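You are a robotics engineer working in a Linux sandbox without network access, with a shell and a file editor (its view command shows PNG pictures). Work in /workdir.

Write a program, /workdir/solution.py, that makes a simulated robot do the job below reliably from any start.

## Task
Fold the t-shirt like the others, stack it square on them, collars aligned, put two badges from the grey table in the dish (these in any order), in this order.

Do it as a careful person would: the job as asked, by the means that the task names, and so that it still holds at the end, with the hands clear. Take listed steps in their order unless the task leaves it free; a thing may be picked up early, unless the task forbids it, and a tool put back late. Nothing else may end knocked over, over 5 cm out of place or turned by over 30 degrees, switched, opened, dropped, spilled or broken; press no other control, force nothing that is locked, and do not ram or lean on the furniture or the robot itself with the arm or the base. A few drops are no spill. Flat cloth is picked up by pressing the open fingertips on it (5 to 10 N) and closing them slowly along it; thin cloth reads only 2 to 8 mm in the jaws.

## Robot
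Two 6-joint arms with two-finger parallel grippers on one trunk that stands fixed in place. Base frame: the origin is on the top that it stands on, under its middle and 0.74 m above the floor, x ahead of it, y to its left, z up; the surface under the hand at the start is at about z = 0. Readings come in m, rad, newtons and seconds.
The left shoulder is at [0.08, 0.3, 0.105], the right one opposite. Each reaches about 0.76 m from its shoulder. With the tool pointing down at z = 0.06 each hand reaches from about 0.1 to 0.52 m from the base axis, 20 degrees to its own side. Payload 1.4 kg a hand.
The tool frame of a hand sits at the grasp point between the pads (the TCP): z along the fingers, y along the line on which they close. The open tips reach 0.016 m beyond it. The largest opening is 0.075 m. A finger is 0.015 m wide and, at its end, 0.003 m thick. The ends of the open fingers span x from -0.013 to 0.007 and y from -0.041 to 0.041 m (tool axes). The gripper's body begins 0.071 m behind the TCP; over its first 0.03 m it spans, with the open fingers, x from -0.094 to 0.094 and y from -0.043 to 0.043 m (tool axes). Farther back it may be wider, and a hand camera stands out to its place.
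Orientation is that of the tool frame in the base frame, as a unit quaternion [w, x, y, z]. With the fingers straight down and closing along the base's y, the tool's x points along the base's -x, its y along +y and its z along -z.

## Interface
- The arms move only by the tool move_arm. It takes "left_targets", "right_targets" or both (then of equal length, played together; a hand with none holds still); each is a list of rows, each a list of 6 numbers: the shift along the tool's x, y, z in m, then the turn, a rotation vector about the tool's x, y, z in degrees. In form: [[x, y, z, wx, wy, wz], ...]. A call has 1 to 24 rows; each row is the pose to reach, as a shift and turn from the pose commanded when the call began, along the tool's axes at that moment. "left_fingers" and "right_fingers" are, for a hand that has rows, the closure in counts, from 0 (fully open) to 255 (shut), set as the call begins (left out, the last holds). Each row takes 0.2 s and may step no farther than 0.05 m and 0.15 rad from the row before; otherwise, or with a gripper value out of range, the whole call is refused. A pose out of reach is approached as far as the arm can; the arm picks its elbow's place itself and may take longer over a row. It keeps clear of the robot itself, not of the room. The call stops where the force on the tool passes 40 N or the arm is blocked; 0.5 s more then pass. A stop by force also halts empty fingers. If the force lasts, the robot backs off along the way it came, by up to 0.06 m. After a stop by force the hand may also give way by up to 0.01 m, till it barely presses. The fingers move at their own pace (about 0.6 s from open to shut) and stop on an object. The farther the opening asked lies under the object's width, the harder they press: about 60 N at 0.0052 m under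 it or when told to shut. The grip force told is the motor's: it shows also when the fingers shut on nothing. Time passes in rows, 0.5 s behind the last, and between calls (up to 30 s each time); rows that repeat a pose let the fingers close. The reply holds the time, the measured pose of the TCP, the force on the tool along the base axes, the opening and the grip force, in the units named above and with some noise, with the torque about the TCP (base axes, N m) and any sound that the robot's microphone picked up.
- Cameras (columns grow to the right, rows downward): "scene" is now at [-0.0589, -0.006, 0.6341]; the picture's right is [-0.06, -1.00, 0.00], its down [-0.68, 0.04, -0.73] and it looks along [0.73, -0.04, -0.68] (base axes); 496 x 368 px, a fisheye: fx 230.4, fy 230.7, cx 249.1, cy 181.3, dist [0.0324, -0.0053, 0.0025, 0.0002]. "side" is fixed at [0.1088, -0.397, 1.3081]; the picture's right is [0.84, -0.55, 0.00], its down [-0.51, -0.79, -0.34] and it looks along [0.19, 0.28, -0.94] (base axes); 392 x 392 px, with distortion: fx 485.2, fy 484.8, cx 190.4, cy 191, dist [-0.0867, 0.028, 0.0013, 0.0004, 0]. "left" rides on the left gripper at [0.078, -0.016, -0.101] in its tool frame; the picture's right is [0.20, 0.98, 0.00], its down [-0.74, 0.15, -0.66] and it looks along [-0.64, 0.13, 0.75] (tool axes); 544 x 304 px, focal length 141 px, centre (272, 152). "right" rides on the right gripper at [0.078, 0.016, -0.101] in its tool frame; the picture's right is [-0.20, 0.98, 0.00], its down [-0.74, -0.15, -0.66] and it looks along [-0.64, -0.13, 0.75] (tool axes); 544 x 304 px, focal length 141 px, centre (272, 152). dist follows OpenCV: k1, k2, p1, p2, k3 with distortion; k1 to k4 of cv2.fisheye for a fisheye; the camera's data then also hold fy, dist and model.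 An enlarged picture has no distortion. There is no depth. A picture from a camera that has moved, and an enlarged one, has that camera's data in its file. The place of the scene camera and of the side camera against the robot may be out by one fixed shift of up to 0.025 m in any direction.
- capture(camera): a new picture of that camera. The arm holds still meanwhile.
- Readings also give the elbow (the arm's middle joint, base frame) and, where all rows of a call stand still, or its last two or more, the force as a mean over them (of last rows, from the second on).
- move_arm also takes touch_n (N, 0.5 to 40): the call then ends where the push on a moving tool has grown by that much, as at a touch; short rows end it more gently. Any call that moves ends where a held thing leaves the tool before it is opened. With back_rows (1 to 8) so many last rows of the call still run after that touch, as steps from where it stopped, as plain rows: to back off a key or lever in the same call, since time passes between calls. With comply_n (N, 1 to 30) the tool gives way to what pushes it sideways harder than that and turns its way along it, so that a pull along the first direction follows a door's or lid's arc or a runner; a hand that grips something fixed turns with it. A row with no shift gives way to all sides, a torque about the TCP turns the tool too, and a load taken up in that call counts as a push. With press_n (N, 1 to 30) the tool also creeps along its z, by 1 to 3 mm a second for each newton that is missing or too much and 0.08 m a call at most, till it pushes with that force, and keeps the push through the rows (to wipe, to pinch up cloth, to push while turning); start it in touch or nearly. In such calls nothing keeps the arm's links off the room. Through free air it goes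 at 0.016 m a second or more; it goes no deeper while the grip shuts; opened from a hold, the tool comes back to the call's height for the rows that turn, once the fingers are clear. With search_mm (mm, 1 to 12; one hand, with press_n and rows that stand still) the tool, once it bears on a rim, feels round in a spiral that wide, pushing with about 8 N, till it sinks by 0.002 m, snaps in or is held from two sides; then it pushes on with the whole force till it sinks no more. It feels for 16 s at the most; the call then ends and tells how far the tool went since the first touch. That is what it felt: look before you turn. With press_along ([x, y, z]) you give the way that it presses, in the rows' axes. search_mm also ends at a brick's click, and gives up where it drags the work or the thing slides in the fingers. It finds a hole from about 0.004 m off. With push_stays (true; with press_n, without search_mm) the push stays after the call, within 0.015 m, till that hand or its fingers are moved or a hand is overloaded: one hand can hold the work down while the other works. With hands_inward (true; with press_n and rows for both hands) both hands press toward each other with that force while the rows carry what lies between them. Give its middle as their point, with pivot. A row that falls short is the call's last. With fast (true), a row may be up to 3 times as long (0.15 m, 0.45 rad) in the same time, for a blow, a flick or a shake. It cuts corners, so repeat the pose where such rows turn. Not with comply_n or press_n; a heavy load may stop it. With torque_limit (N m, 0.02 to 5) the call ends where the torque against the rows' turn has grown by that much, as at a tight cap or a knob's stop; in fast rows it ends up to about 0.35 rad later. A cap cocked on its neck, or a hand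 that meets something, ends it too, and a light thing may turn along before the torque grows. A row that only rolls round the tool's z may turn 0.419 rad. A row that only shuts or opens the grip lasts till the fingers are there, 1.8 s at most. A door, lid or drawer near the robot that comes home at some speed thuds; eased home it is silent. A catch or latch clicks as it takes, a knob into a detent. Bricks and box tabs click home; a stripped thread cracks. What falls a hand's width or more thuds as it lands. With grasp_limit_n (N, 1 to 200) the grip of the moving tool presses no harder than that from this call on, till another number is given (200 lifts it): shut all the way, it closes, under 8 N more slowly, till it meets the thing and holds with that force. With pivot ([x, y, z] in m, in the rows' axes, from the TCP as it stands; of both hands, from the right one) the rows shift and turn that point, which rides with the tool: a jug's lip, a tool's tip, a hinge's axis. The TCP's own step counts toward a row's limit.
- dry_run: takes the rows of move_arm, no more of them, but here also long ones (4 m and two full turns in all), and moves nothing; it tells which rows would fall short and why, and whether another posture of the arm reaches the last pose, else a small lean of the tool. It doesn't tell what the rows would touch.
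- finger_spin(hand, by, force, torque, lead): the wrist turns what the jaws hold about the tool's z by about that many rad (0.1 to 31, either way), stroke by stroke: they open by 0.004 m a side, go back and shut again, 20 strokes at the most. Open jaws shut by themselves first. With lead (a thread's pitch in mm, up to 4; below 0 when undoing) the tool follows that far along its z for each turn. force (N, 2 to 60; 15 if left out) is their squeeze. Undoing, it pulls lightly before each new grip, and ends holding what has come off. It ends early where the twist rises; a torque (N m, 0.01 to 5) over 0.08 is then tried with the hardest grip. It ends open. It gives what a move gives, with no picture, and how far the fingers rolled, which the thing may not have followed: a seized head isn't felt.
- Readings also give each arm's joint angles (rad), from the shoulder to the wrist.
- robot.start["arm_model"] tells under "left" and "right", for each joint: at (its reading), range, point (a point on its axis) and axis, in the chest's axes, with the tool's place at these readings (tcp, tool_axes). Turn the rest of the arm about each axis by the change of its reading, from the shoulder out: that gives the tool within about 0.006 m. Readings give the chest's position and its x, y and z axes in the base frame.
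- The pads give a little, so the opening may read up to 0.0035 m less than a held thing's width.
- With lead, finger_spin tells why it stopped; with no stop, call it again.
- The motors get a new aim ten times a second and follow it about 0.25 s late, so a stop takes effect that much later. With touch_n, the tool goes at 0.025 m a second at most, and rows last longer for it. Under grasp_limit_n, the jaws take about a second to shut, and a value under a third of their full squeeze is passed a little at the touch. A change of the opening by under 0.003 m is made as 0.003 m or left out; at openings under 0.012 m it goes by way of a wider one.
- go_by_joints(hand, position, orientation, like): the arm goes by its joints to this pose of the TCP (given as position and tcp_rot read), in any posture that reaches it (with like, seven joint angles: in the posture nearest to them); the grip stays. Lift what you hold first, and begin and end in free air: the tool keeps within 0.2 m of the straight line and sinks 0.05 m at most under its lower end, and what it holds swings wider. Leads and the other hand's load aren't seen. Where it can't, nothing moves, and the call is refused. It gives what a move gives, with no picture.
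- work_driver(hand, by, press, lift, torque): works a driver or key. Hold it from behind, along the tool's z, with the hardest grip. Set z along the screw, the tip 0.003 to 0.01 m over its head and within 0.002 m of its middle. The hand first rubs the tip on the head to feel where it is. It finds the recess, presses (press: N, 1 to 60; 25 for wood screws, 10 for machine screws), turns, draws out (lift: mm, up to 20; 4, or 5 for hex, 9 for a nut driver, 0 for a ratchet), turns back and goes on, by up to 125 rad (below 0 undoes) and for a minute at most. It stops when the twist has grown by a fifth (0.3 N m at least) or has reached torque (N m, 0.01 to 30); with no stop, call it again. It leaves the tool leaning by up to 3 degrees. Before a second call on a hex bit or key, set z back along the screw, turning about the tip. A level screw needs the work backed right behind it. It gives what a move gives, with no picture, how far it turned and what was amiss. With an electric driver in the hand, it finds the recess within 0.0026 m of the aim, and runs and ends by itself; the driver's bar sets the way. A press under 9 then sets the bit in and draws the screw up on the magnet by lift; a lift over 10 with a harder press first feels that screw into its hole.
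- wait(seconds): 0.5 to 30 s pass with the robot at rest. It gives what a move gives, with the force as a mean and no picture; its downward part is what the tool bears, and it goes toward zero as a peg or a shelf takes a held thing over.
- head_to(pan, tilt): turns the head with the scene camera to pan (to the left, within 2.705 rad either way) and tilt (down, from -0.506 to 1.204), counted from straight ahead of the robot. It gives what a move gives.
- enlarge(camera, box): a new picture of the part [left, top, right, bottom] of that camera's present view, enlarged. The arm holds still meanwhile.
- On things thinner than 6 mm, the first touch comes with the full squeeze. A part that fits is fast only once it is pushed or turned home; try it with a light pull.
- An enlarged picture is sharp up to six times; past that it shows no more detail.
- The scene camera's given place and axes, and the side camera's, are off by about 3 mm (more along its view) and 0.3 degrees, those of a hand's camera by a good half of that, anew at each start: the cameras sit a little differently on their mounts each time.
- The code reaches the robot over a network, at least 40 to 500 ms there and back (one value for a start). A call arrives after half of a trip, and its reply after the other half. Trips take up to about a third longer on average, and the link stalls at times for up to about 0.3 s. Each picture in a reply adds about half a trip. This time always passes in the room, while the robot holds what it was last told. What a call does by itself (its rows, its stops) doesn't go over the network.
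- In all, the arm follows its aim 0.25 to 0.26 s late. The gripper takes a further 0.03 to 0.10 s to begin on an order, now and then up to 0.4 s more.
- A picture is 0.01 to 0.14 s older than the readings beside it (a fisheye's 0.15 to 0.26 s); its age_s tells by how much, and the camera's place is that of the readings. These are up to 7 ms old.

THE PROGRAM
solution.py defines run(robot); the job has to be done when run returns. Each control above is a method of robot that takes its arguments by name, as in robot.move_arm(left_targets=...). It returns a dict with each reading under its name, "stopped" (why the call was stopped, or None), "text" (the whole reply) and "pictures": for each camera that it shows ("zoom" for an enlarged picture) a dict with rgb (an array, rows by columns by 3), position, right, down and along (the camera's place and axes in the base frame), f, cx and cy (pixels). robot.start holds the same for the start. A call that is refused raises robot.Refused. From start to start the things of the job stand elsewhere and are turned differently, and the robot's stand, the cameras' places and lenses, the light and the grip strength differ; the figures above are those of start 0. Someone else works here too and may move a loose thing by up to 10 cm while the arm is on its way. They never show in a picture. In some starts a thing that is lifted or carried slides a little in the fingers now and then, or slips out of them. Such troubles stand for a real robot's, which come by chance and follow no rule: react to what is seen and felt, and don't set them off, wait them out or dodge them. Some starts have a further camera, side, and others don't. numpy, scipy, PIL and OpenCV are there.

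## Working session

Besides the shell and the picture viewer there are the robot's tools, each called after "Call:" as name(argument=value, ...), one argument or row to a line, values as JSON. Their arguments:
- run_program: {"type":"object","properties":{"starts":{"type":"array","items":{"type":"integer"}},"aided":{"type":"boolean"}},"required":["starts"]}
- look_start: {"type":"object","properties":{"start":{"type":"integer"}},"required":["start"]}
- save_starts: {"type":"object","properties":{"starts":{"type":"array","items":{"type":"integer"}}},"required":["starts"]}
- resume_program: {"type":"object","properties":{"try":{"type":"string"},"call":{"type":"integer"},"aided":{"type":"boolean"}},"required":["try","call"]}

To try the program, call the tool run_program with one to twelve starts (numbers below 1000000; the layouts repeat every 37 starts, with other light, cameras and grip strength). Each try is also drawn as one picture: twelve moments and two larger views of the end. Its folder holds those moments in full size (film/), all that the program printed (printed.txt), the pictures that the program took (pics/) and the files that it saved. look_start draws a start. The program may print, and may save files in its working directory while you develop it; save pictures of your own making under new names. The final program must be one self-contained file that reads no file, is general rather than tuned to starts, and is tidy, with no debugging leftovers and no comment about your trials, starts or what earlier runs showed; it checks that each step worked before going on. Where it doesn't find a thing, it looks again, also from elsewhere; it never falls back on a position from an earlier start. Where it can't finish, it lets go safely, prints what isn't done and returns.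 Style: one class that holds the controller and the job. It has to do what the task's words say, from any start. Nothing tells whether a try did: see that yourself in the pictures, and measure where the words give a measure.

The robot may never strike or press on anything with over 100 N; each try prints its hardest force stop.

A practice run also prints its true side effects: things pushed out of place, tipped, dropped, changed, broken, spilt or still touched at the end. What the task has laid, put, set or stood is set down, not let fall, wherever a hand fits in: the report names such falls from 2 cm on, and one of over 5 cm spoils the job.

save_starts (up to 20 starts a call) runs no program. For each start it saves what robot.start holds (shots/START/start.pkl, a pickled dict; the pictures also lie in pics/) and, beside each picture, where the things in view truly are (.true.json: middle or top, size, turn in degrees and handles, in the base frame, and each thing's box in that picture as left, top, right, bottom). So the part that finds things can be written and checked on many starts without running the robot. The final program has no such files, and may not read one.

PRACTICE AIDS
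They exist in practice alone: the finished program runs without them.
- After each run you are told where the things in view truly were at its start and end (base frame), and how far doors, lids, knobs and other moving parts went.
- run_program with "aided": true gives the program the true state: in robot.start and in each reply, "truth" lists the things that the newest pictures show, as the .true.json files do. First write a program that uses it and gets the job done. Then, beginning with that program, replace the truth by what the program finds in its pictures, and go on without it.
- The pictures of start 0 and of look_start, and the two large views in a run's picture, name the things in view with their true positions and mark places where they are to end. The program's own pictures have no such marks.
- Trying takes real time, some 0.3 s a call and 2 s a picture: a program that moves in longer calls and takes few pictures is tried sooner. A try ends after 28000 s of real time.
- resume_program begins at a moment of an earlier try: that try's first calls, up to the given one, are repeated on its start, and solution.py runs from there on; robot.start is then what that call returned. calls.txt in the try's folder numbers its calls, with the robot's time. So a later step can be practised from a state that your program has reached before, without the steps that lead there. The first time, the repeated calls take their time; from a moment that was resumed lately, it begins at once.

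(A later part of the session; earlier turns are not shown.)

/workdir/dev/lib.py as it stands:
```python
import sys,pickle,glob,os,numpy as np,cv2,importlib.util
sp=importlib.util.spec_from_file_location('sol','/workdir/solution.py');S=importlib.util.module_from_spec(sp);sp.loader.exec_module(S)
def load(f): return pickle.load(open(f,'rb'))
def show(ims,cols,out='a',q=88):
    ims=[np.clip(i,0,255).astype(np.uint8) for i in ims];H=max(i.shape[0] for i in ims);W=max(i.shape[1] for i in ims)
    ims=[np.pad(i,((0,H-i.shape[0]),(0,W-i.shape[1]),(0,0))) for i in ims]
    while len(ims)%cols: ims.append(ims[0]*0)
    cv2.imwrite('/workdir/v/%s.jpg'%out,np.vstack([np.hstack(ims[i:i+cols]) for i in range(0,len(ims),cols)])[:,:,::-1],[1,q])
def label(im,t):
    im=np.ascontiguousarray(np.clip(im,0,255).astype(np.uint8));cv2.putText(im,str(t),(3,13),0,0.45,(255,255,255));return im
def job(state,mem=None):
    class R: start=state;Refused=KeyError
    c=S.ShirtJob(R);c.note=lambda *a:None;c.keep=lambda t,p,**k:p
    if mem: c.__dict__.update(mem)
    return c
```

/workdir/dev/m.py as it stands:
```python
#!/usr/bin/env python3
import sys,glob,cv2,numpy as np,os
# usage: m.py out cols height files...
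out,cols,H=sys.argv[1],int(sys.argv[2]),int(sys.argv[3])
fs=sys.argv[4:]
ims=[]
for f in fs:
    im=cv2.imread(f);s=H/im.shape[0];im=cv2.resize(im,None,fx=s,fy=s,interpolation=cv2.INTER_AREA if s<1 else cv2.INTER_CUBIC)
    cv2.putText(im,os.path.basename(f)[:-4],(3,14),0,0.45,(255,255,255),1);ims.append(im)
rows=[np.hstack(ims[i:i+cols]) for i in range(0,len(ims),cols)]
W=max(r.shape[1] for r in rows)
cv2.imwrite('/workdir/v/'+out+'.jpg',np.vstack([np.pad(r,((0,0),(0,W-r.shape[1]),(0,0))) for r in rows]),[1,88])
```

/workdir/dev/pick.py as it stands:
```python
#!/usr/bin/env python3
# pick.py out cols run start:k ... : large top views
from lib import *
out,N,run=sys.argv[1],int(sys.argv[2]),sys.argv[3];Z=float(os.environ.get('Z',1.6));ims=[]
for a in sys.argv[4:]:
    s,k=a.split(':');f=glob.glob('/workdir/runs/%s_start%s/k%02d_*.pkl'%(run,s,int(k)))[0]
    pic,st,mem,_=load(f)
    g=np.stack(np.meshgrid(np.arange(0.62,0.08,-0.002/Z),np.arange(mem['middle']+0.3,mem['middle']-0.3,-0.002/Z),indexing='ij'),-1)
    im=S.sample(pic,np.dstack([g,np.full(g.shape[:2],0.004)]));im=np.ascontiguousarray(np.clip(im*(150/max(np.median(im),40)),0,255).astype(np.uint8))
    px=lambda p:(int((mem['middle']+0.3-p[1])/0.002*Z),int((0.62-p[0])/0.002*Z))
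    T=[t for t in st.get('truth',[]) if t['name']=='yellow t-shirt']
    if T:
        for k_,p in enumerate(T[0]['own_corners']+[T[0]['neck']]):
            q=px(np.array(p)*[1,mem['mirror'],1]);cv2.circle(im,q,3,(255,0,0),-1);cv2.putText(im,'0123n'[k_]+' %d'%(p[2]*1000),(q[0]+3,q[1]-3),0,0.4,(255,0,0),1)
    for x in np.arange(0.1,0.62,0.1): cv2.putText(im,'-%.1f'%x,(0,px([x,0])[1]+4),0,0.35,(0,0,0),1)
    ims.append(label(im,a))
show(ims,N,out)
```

View /workdir/v/a.jpg

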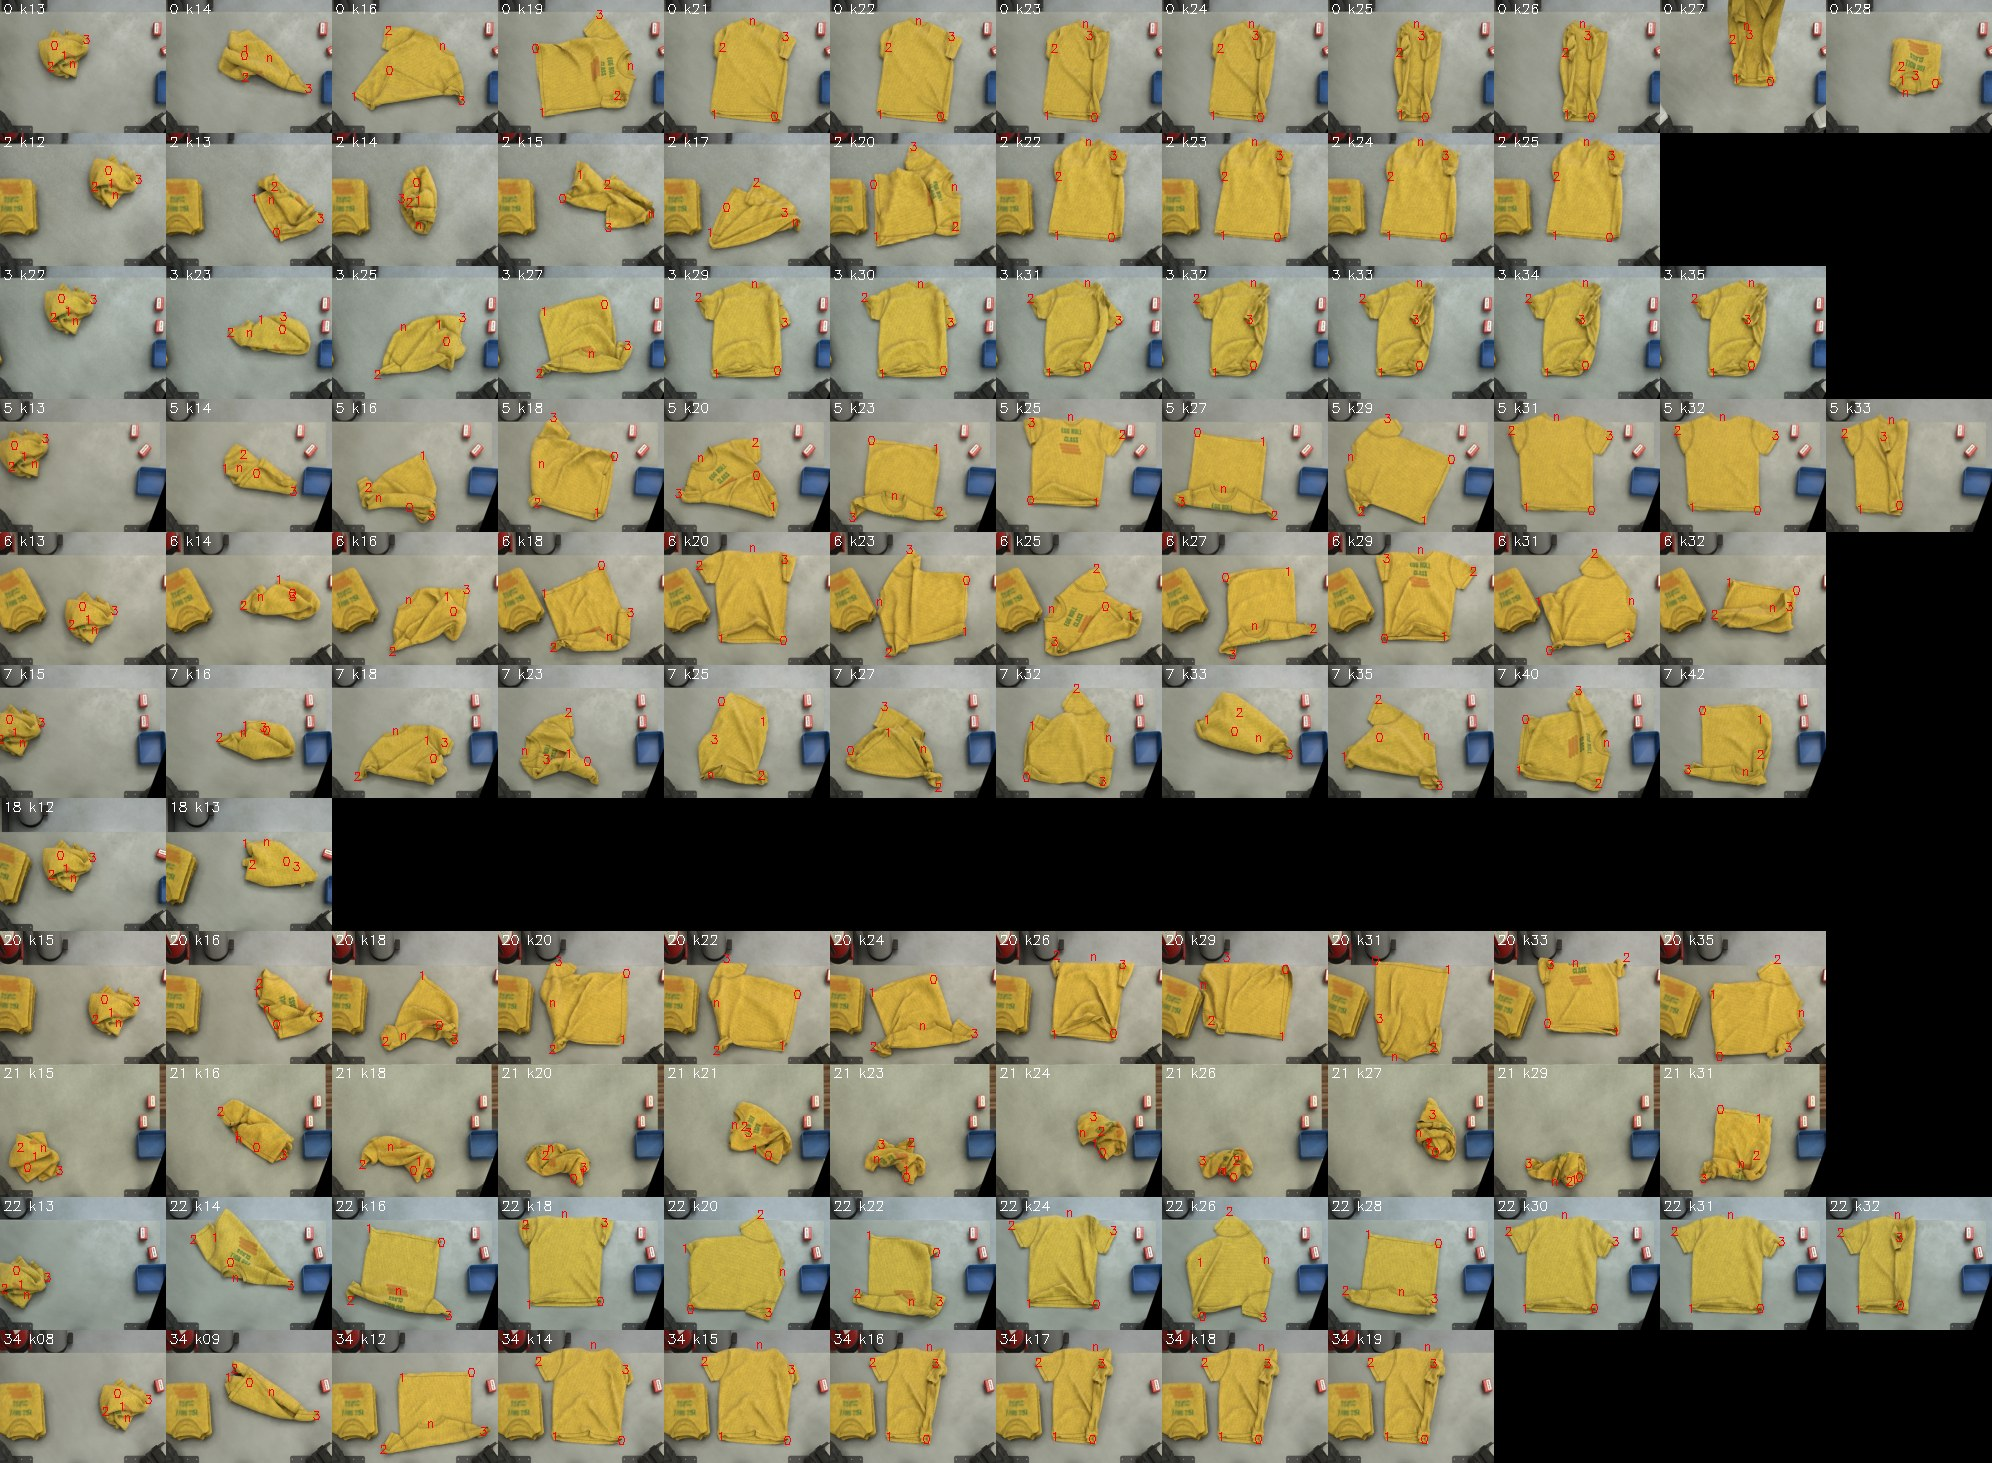

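```bash
cd /workdir/dev; Z=1.5 python3 pick.py a 4 043 5:32 5:33 5:35 22:32 34:15 34:16 0:23 0:25; grep -h "pinch" ../runs/043_start{5,22,34,0}/log.txt | tail -40 | awk -F'[]|[]' '1' | grep -v xxx | cut -c1-150 | sed -n '1,0p'; for s in 5 22 34 0; do sed -n '/unfolded/,$p' ../runs/043_start$s/log.txt | grep -m2 pinch | cut -c1-150;  grep "flat?" ../runs/043_start$s/log.txt | tail -1; done
```

```text
[   77|   93| 60] pinch r p[0.47, 0.168, 0.024] f[0.4, -1.0, 3.2] gap0.0028
[  316| 1284|213] pinch r p[0.485, -0.151, 0.018] f[-2.3, -1.8, 3.8] gap0.0042 l p[0.181, -0.082, 0.029] f[-0.4, 2.6, 7.4] gap0.0036
[  336| 1360|228] pinch l p[0.485, 0.25, 0.019] f[4.1, -0.3, 5.3] gap0.0037 r p[0.182, 0.188, 0.024] f[-0.1, -0.7, 3.6] gap0.0041
[  304| 1236|206] flat? [0.147, 0.068, 0.005] 0.011 1.0 0.0
[  367| 1375|219] pinch r p[0.445, -0.163, 0.019] f[1.1, 0.8, 7.7] gap0.0042 l p[0.172, -0.093, 0.022] f[-0.1, 0.1, 5.4] gap0.0038
[  353| 1331|212] flat? [0.135, 0.064, -0.091] 0.005 1.0 0.0
[   94|  416| 74] pinch r p[0.465, -0.219, 0.018] f[-3.5, 0.2, 3.8] gap0.0019 l p[0.185, -0.191, 0.028] f[-1.1, 3.6, 4.9] gap0.0037
[   82|  368| 67] flat? [0.135, -0.035, -0.088] 0.017 1.0 0.001
[  198|  615|124] pinch r p[0.461, -0.208, 0.024] f[-3.2, -0.7, 5.3] gap0.0040 l p[0.14, -0.156, 0.026] f[-0.9, 3.2, 4.3] gap0.0037
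[  221|  721|138] pinch l p[0.479, 0.092, 0.019] f[-3.2, 1.5, 5.6] gap0.0035 r p[0.177, 0.123, 0.029] f[-0.9, -2.2, 4.7] gap0.0033
[  185|  560|117] flat? [0.128, -0.02, -0.085] -0.005 1.0 0.0
```

View /workdir/v/a.jpg

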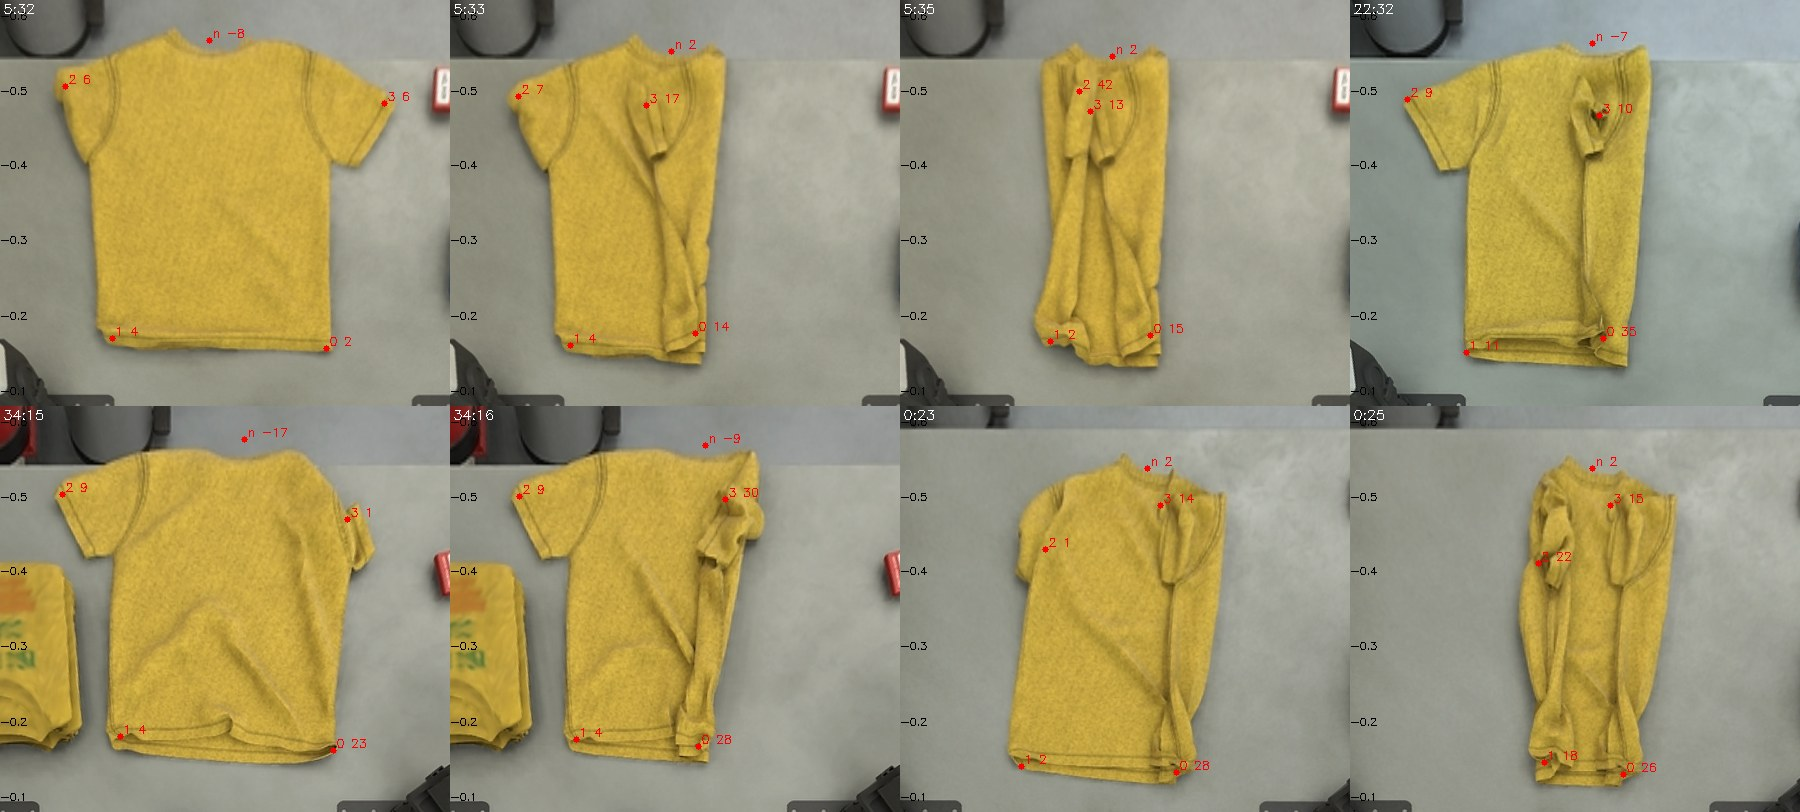

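```bash
cd /workdir; echo 18; grep -A7 "pair.*True" runs/043_start18/log.txt | cut -c1-420 | head -9; head -1 runs/043_start18/log.txt; echo; for s in 6 20 22 5 34; do echo $s; grep -A1 -h "no end" runs/043_start$s/log.txt | grep -o "\(left\|right\) hand would.*\|row [0-9].*" | cut -c1-110 | sed 's/short by.*//' | sort | uniq -c | sort -rn | head -3; grep -A12 "hem True" runs/043_start$s/log.txt | grep laid | cut -c17-130; done; echo 5; grep -A6 stacking runs/043_start5/log.txt | cut -c1-420; echo 26; grep "things\|took\|put\|touched" runs/043_start26/log.txt | sed -n 1,12p | cut -c1-330
```

```text
18
[   92|  191| 72] pair [0.434, -0.023, 2.387] [0.295, -0.294, -0.756] new left True 72
[  105|  257| 77] pinch l p[0.438, -0.028, 0.019] f[4.3, -2.4, 7.7] gap0.0030 r p[0.291, -0.293, 0.021] f[0.8, 1.8, 7.5] gap0.0035
[  105|  257| 77] yaws False [[0.13, -0.34, -1.18], [-0.0, 0.0, 0.6]]
[  109|  288| 79] sag 0.303 0.0 0.303
[  115|  323| 81] stop l p[0.391, -0.104, 0.073] f[5.1, -4.7, 3.7] gap0.0028 r p[0.164, -0.192, 0.03] f[0.1, -0.3, 1.4] gap0.0032
[  115|  323| 81] trouble the arm stopped: stopped in row 21 (left hand): the arm was blocked; the commanded pose is now the measured one
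[  117|  335| 85] short l p[0.392, -0.106, 0.074] f[8.7, -9.2, 7.8] gap0.0278 r p[0.163, -0.192, 0.033] f[-0.2, -0.8, -2.2] gap0.0283 ['left hand out of reach, approached as far as the arm can: row 1 (row 1: joint 3, 4 at its end (1 is at the shoulder); short by 0.005 m and 0.035 rad)']
[  121|  354| 90] short l p[0.392, -0.106, 0.093] f[10.3, -11.1, 5.2] gap0.0278 ['left hand out of reach, approached as far as the arm can: row 1 (row 1: joint 3, 4 at its end (1 is at the shoulder); short by 0.032 m and 0.105 rad)']
[   10|   11| 12] survey [-0.006, -0.015, -0.017] 0.498 0.686 -0.508 [0.295, 0.319, -0.344] 1.0

6
] laid l p[0.186, 0.092, 0.031] f[0.6, -2.3, 0.1] gap0.0022 r p[0.19, -0.183, 0.03] f[1.5, 1.3, 2.4] gap0.0022
] laid l p[0.189, 0.091, 0.031] f[2.1, -2.9, 0.7] gap0.0022 r p[0.188, -0.186, 0.031] f[1.5, 2.1, 1.3] gap0.0032
] laid l p[0.188, 0.096, 0.032] f[1.4, -3.7, 0.3] gap0.0017 r p[0.192, -0.196, 0.034] f[1.9, 0.2, 0.8] gap0.0022
] FAIL fold_and_stack the shirt could not be laid flat
20
] laid l p[0.187, 0.091, 0.032] f[1.1, -3.0, 0.6] gap0.0020 r p[0.19, -0.181, 0.033] f[3.8, 3.5, 1.7] gap0.0026
] laid l p[0.2, 0.092, 0.034] f[4.1, -2.3, 0.6] gap0.0026 r p[0.198, -0.201, 0.036] f[6.1, 0.7, 0.5] gap0.0020
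] laid l p[0.197, 0.09, 0.031] f[2.0, -2.5, 0.6] gap0.0035 r p[0.2, -0.192, 0.033] f[3.8, 2.0, 1.4] gap0.0020
] laid l p[0.126, 0.088, 0.032] f[0.0, -4.2, 0.8] gap0.0023 r p[0.127, -0.187, 0.033] f[0.3, 1.6, 0.0] gap0.0023
] laid l p[0.174, 0.089, 0.033] f[1.4, -2.4, 0.3] gap0.0032 r p[0.179, -0.201, 0.034] f[5.6, 1.7, 2.8] gap0.0017
] FAIL fold_and_stack the shirt could not be laid flat
22
] laid l p[0.194, 0.191, 0.032] f[-0.6, -1.8, 0.9] gap0.0023 r p[0.193, -0.093, 0.033] f[1.5, 2.0, 0.2] gap0.0023
] laid l p[0.186, 0.188, 0.031] f[1.5, -2.6, 1.8] gap0.0023 r p[0.186, -0.085, 0.032] f[1.4, 3.4, 0.6] gap0.0034
] laid l p[0.17, 0.195, 0.032] f[1.2, 0.8, 1.4] gap0.0023 r p[0.167, -0.09, 0.032] f[1.0, 2.2, 0.3] gap0.0029
5
] laid l p[0.193, 0.188, 0.031] f[-1.1, -0.1, -0.2] gap0.0023 r p[0.191, -0.091, 0.031] f[1.4, 2.3, 1.8] gap0.0023
] laid l p[0.172, 0.198, 0.033] f[1.6, -0.6, 0.9] gap0.0032 r p[0.168, -0.087, 0.032] f[-0.5, -0.6, 0.5] gap0.0034
34
] laid l p[0.18, 0.093, 0.03] f[0.5, -1.3, 0.1] gap0.0020 r p[0.182, -0.187, 0.032] f[3.9, 2.8, 2.9] gap0.0028
5
[  499| 1673|318] stacking 318
[  499| 1674|319] package [0.349, 0.086, -0.11] 0.227 0.183 0.93 0.007 [0.03, -0.017] 0.0729999989271164 [[0.31, 0.03, 0.01], [0.32, 0.18, 0.0], [0.3, 0.14, 0.01], [0.3, 0.09, 0.01], [0.24, 0.08, 0.0]] 319
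[  512| 1727|324] pinch l p[0.456, 0.145, 0.018] f[0.2, -0.3, 7.8] gap0.0025 r p[0.438, 0.015, 0.022] f[-1.3, -1.7, 3.4] gap0.0071
[  518| 1763|327] short l p[0.253, 0.358, 0.303] f[-0.3, -0.4, -4.2] gap0.0020 r p[0.244, 0.205, 0.299] f[-1.9, -8.7, -6.5] gap0.0068 ['left hand out of reach, approached as far as the arm can: row 11 (row 11: joint 6 at its end (1 is at the shoulder); short by 0.005 m and 0.017 rad)']
[  518| 1763|327] FAIL stack the arm fell short
[  528| 1812|335] package [0.284, 0.055, -0.33] 0.157 0.171 0.915 0.005 [0.002, -0.005] 0.09300000220537186 [[0.27, -0.01, 0.0], [0.31, 0.14, 0.0], [0.3, 0.04, 0.0], [0.29, 0.03, 0.01], [0.27, 0.06, 0.0]] 335
[  528| 1812|335] FAIL stack the shirt is not folded neatly
26
[   30|   29| 23] things [0.477, -0.259, 0.858] [[0.155, -0.15, 2.912], [0.154, -0.057, 3.184]] 0.0 [('d', 0.481, -0.26, 0.015, -2.3), ('b', 0.155, -0.149, 0.008, 2.93), ('b', 0.153, -0.057, 0.008, 0.07)]
[   38|   36| 30] took r p[0.156, -0.151, 0.019] f[-1.2, 0.9, 4.8] gap0.0330
[   44|   42| 34] put r p[0.357, -0.23, 0.019] f[-0.8, 0.2, 1.5] gap0.0330
[   48|   47| 38] things [0.478, -0.261, 0.816] [[0.351, -0.232, 0.011], [0.154, -0.057, 3.185]] 0.0 [('d', 0.481, -0.26, 0.015, -2.3), ('b', 0.352, -0.232, 0.008, -3.11), ('b', 0.153, -0.057, 0.008, 0.07)]
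[   56|   53| 45] took r p[0.351, -0.233, 0.02] f[-2.4, 0.2, 0.7] gap0.0330
[   61|   57| 49] put r p[0.356, -0.23, 0.02] f[0.7, -0.4, 2.2] gap0.0330
[   65|   61| 53] things [0.479, -0.261, 0.777] [[0.356, -0.234, 3.137], [0.154, -0.057, 3.185]] 0.0 [('d', 0.481, -0.26, 0.015, -2.3), ('b', 0.357, -0.232, 0.008, 3.14), ('b', 0.153, -0.057, 0.008, 0.07)]
[   73|   67| 60] took r p[0.356, -0.235, 0.021] f[-0.9, 1.4, 2.4] gap0.0332
[   77|   72| 64] put r p[0.364, -0.235, 0.021] f[1.0, -0.7, 4.7] gap0.0332
[   82|   77| 68] things [0.479, -0.261, 0.858] [[0.367, -0.238, -0.037], [0.154, -0.057, 3.182]] 0.0 [('d', 0.481, -0.26, 0.015, -2.3), ('b', 0.367, -0.237, 0.008, 3.12), ('b', 0.153, -0.057, 0.008, 0.07)]
[   90|   84| 75] took r p[0.153, -0.056, 0.021] f[1.2, -0.8, 2.6] gap0.0332
[   95|   90| 79] put r p[0.244, -0.194, 0.02] f[-1.9, 1.2, 0.8] gap0.0332
```

```bash
cd /workdir; head -1 runs/043_start20/log.txt; grep -c "no end" runs/043_start*/log.txt | tr '\n' ' '; grep -A14 -m1 "hem True" runs/043_start20/log.txt | cut -c1-260; echo 3; grep "things" runs/043_start3/log.txt | sed -n 1,11p | cut -c17-130; python3 - <<'E'
import pickle,glob
for f in sorted(glob.glob('runs/043_start18/k1[3-9]*.pkl'))[:3]:
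    st=pickle.load(open(f,'rb'))[1];print(f,st['left_joint angles'],st['left_position'],st['right_position'])
E
ls runs/043_start18/film; python3 dev/m.py a 3 560 runs/043_start18/film/0[4-6]*.png
```

```text
[   12|   12| 12] survey [-0.01, -0.003, -0.014] 0.496 0.488 -0.706 [0.297, 0.21, 6.294] 1.0
runs/043_start0/log.txt:0 runs/043_start18/log.txt:0 runs/043_start2/log.txt:2 runs/043_start20/log.txt:18 runs/043_start21/log.txt:0 runs/043_start22/log.txt:7 runs/043_start26/log.txt:0 runs/043_start3/log.txt:1 runs/043_start34/log.txt:2 runs/043_start5/log.txt:4 runs/043_start6/log.txt:9 runs/043_start7/log.txt:0 [  207|  824|137] pair [0.368, 0.152, 3.447] [0.449, -0.105, 3.447] hem True 137
[  216|  859|142] pinch l p[0.364, 0.155, 0.018] f[1.1, -1.9, 8.5] gap0.0020 r p[0.447, -0.106, 0.018] f[2.1, 1.2, 5.5] gap0.0029
[  216|  859|142] yaws {'left': np.float64(-1.7), 'right': np.float64(1.5594019377453239)} [[-0.0, 0.0, -1.0], [-0.0, 0.0, 1.4]]
[  220|  894|144] sag 0.28 0.0 0.28
[  220|  896|145] no end  the arm would meet the robot's body; short by 0.045 m and 0.157 rad; no clear posture reaches the last pose from here; it does with the tool turned by [-0.524, 0.017, -0.035] rad about the base axes)
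[  220|  898|146] no end w 5: the arm would meet the robot's body; short by 0.037 m and 0.14 rad; no clear posture reaches the last pose from here; it does with the tool turned by [-0.175, 0.192, 0.0] rad about the base axes)
[  220|  899|147] no end  5: the arm would meet the robot's body; short by 0.028 m and 0.105 rad; no clear posture reaches the last pose from here; it does with the tool turned by [-0.175, 0.192, 0.0] rad about the base axes)
[  220|  901|148] no end  5: the arm would meet the robot's body; short by 0.015 m and 0.052 rad; no clear posture reaches the last pose from here; it does with the tool turned by [-0.175, 0.192, 0.0] rad about the base axes)
[  220|  902|149] no end  the arm would meet the robot's body; short by 0.007 m and 0.017 rad; no clear posture reaches the last pose from here; it does with the tool turned by [-0.262, 0.017, -0.052] rad about the base axes)
[  228|  931|151] laid l p[0.187, 0.091, 0.032] f[1.1, -3.0, 0.6] gap0.0020 r p[0.19, -0.181, 0.033] f[3.8, 3.5, 1.7] gap0.0026
[  234|  953|157] flat? [0.1, -0.087, 0.271] 0.05 0.877 0.0
[  234|  953|157] seen 0.098 0.0 0.0 0.07400000095367432
[  234|  953|157] flat? [0.1, -0.087, 0.271] 0.05 0.877 0.0
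[  234|  955|158] no (0.0, 0.0) posture of the arm reaches the last pose)
right hand would fall short: row 5 (row 5: the arm would meet the other arm; short by 0.055 m and 0.052 rad; another posture of the arm reaches the last pose)
3
] things [0.279, -0.208, 1.456] [[0.163, -0.006, 1.833], [0.458, -0.166, 1.702]] 0.0 [('d', 0.278, -0.208, 0.015, 
] things [0.279, -0.208, 1.453] [[0.374, -0.349, 0.052], [0.458, -0.166, 1.764]] 0.0 [('d', 0.278, -0.208, 0.015, 
] things [0.279, -0.208, 1.448] [[0.374, -0.349, 0.042], [0.375, -0.139, 2.053]] 0.0 [('d', 0.278, -0.208, 0.015, 
] things [0.279, -0.207, 1.457] [[0.376, -0.139, 2.031], [0.374, -0.349, 3.195]] 0.0 [('d', 0.277, -0.208, 0.015, 
] things [0.278, -0.207, 1.444] [[0.375, -0.139, 2.053], [0.374, -0.349, 0.051]] 0.0 [('d', 0.277, -0.207, 0.015, 
] things [0.277, -0.207, 1.451] [[0.375, -0.139, 2.054], [0.374, -0.349, 0.056]] 0.0 [('d', 0.277, -0.207, 0.015, 
] things [0.277, -0.206, 1.448] [[0.375, -0.139, 2.052], [0.374, -0.349, 3.195]] 0.0 [('d', 0.277, -0.207, 0.015, 
] things [0.277, -0.207, 1.438] [[0.375, -0.139, 2.053], [0.374, -0.349, 3.193]] 0.0 [('d', 0.276, -0.207, 0.015, 
] things [0.275, -0.207, 1.488] [[0.375, -0.139, 2.061], [0.374, -0.349, 0.051]] 0.0 [('d', 0.275, -0.207, 0.015, 
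] things [0.275, -0.207, 1.497] [[0.47, -0.35, 3.124], [0.374, -0.349, 0.042]] 0.0 [('d', 0.275, -0.207, 0.015, 1.
] things [0.251, -0.384, 1.523] [[0.374, -0.349, 0.046], [0.472, -0.35, -0.03]] 0.0 [('d', 0.249, -0.384, 0.015, 1
runs/043_start18/k13_shirt.pkl [-0.12, 0.023, 0.0, 1.573, 1.34, 1.567, -0.003] [0.3364, 0.3328, 0.1787] [0.2357, -0.5206, 0.1814]
runs/043_start18/k14_hang.pkl [0.48, 0.396, 0.0, 0.241, 1.176, 1.559, -0.003] [0.4515, 0.0947, 0.481] [0.4743, -0.1955, 0.4861]
00_0s.png
01_7s.png
02_22s.png
03_40s.png
04_58s.png
05_80s.png
06_91s.png
07_115s.png
08_136s.png
09_160s.png
10_189s.png
11_214s.png
```

View /workdir/v/a.jpg

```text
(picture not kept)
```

```bash
cd /workdir; python3 dev/m.py a 2 480 runs/043_start18/film/0[7]*.png runs/043_start18/film/11*.png; python3 - <<'E'
import pickle,glob
pic,st,mem,_=pickle.load(open('runs/043_start18/k14_hang.pkl','rb'));print(st['text'][:900]);print({k:v for k,v in mem.items() if k!='overview'})
E
grep -h "no end" runs/043_start*/log.txt | grep -o "would meet the [a-z' ]*" | sort | uniq -c
```

```text
2.45 times; it has an f, cx and cy of its own
{'mirror': 1, 'camera_shift': array([-0.00602852, -0.01460379, -0.01723809]), 'table_far': np.float64(0.4979999999999998), 'table_left': np.float64(0.6859999999999998), 'table_right': np.float64(-0.5080000000000012), 'middle': -0.05, 'pile': array([ 0.29617063,  0.31827224, -0.35284943]), 'pile_home': None, 'dish_home': array([ 0.20632248, -0.16168558, -0.78645289]), 'dish_yaw': np.float64(-1.5687976255962592), 'cloth_middle': array([ 0.34664057, -0.13771168]), 'stacked': False, 'rounds': 11, 'tries': 1}
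     43 would meet the robot's body
```

View /workdir/v/a.jpg

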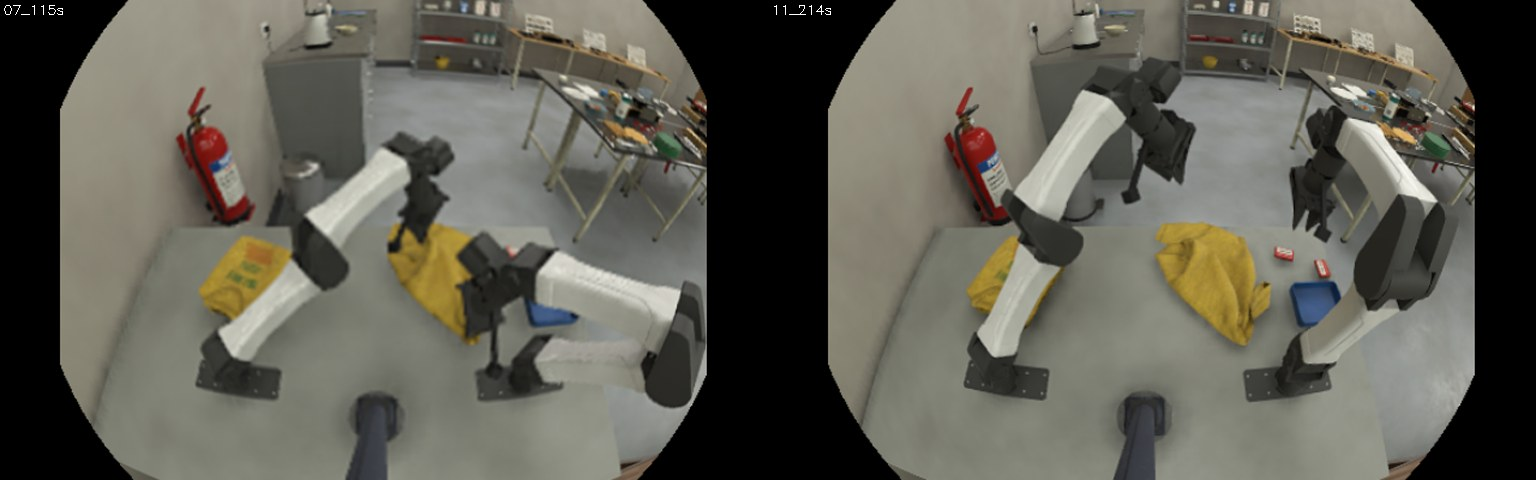

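```bash
cd /workdir; grep "pair\|pinch\|sag\|short\|\] no " runs/043_start21/log.txt | sed -n 1,32p | cut -c17-200; cd dev; Z=1.1 python3 pick.py a 6 043 21:15 21:16 21:18 21:20 21:21 21:23 7:25 7:32 7:40 7:42 22:20 6:23
```

```text
] pinch r p[0.176, 0.1, 0.026] f[1.0, -3.1, 8.1] gap0.0044
] pair [0.434, 0.086, 2.692] [0.261, -0.18, -0.652] new left True 83
] pinch l p[0.434, 0.088, 0.019] f[-1.9, -0.8, 3.9] gap0.0041 r p[0.258, -0.181, 0.022] f[-1.1, 1.0, 6.6] gap0.0082
] sag 0.321 0.0 0.321
] pair [0.239, 0.196, 2.926] [0.306, 0.077, 1.367] new right False 98
] pair [0.306, 0.077, 1.367] [0.239, 0.196, 2.926] new left False 98
] pair [0.306, 0.077, 1.367] [0.176, -0.083, -0.518] new left True 99
] pinch l p[0.305, 0.075, 0.023] f[-1.8, -1.3, 6.3] gap0.0027 r p[0.179, -0.086, 0.029] f[0.1, -2.3, 12.5] gap0.0068
] sag 0.205 0.0 0.205
] pair [0.218, 0.197, 3.515] [0.275, 0.085, 1.537] new right False 114
] pair [0.275, 0.085, 1.537] [0.218, 0.197, 3.515] new left False 114
] pair [0.275, 0.085, 1.537] [0.206, -0.04, 0.11] new left False 114
] pair [0.206, -0.04, 0.11] [0.275, 0.085, 1.537] new right False 114
] pinch r p[0.207, -0.044, 0.031] f[1.4, -1.8, 7.1] gap0.0075
] pair [0.448, 0.003, 2.249] [0.273, -0.191, -0.569] new left True 126
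] pinch l p[0.447, 0.001, 0.018] f[-5.5, -3.9, 1.8] gap0.0041 r p[0.272, -0.193, 0.022] f[1.2, -1.9, 6.5] gap0.0071
] sag 0.262 0.0 0.262
] no (0.0, 0.0) left hand would fall short: row 5, 6, 7, 8 (row 5: joint 6 at its end (1 is at the shoulder); short by 0.079 m and 2.513 rad; another posture of the arm reaches the las
] no (0.6, 0.0) left hand would fall short: row 5, 6, 7, 8 (row 5: joint 6 at its end (1 is at the shoulder); short by 0.079 m and 2.513 rad; another posture of the arm reaches the las
] no (0.0, 0.6) left hand would fall short: row 5, 6, 7, 8 (row 5: joint 4 at its end (1 is at the shoulder); short by 0.088 m and 2.915 rad; another posture of the arm reaches the las
] no (0.6, 0.6) left hand would fall short: row 5, 6, 7, 8 (row 5: joint 4 at its end (1 is at the shoulder); short by 0.088 m and 2.915 rad; another posture of the arm reaches the las
] pair [0.209, 0.171, 3.201] [0.295, -0.003, 1.102] new right False 145
] pair [0.295, -0.003, 1.102] [0.209, 0.171, 3.201] new left False 145
] pair [0.295, -0.003, 1.102] [0.18, -0.054, -0.48] new left False 145
] pair [0.18, -0.054, -0.48] [0.295, -0.003, 1.102] new right False 145
] pinch r p[0.181, -0.059, 0.029] f[0.3, 0.2, 9.7] gap0.0099
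] pair [0.395, -0.038, 2.482] [0.272, -0.203, -0.675] new left True 157
] pinch l p[0.395, -0.037, 0.02] f[1.4, 1.9, 6.9] gap0.0041 r p[0.27, -0.202, 0.022] f[-1.9, -0.8, 6.9] gap0.0085
] sag 0.207 0.0 0.207
] short l p[0.162, 0.152, 0.034] f[0.5, 2.5, 1.9] gap0.0037 r p[0.175, -0.025, 0.036] f[2.1, -4.7, 1.7] gap0.0078 []
] trouble the arm fell short
] pinch r p[0.189, -0.038, 0.03] f[0.2, 0.1, 9.1] gap0.0082
```

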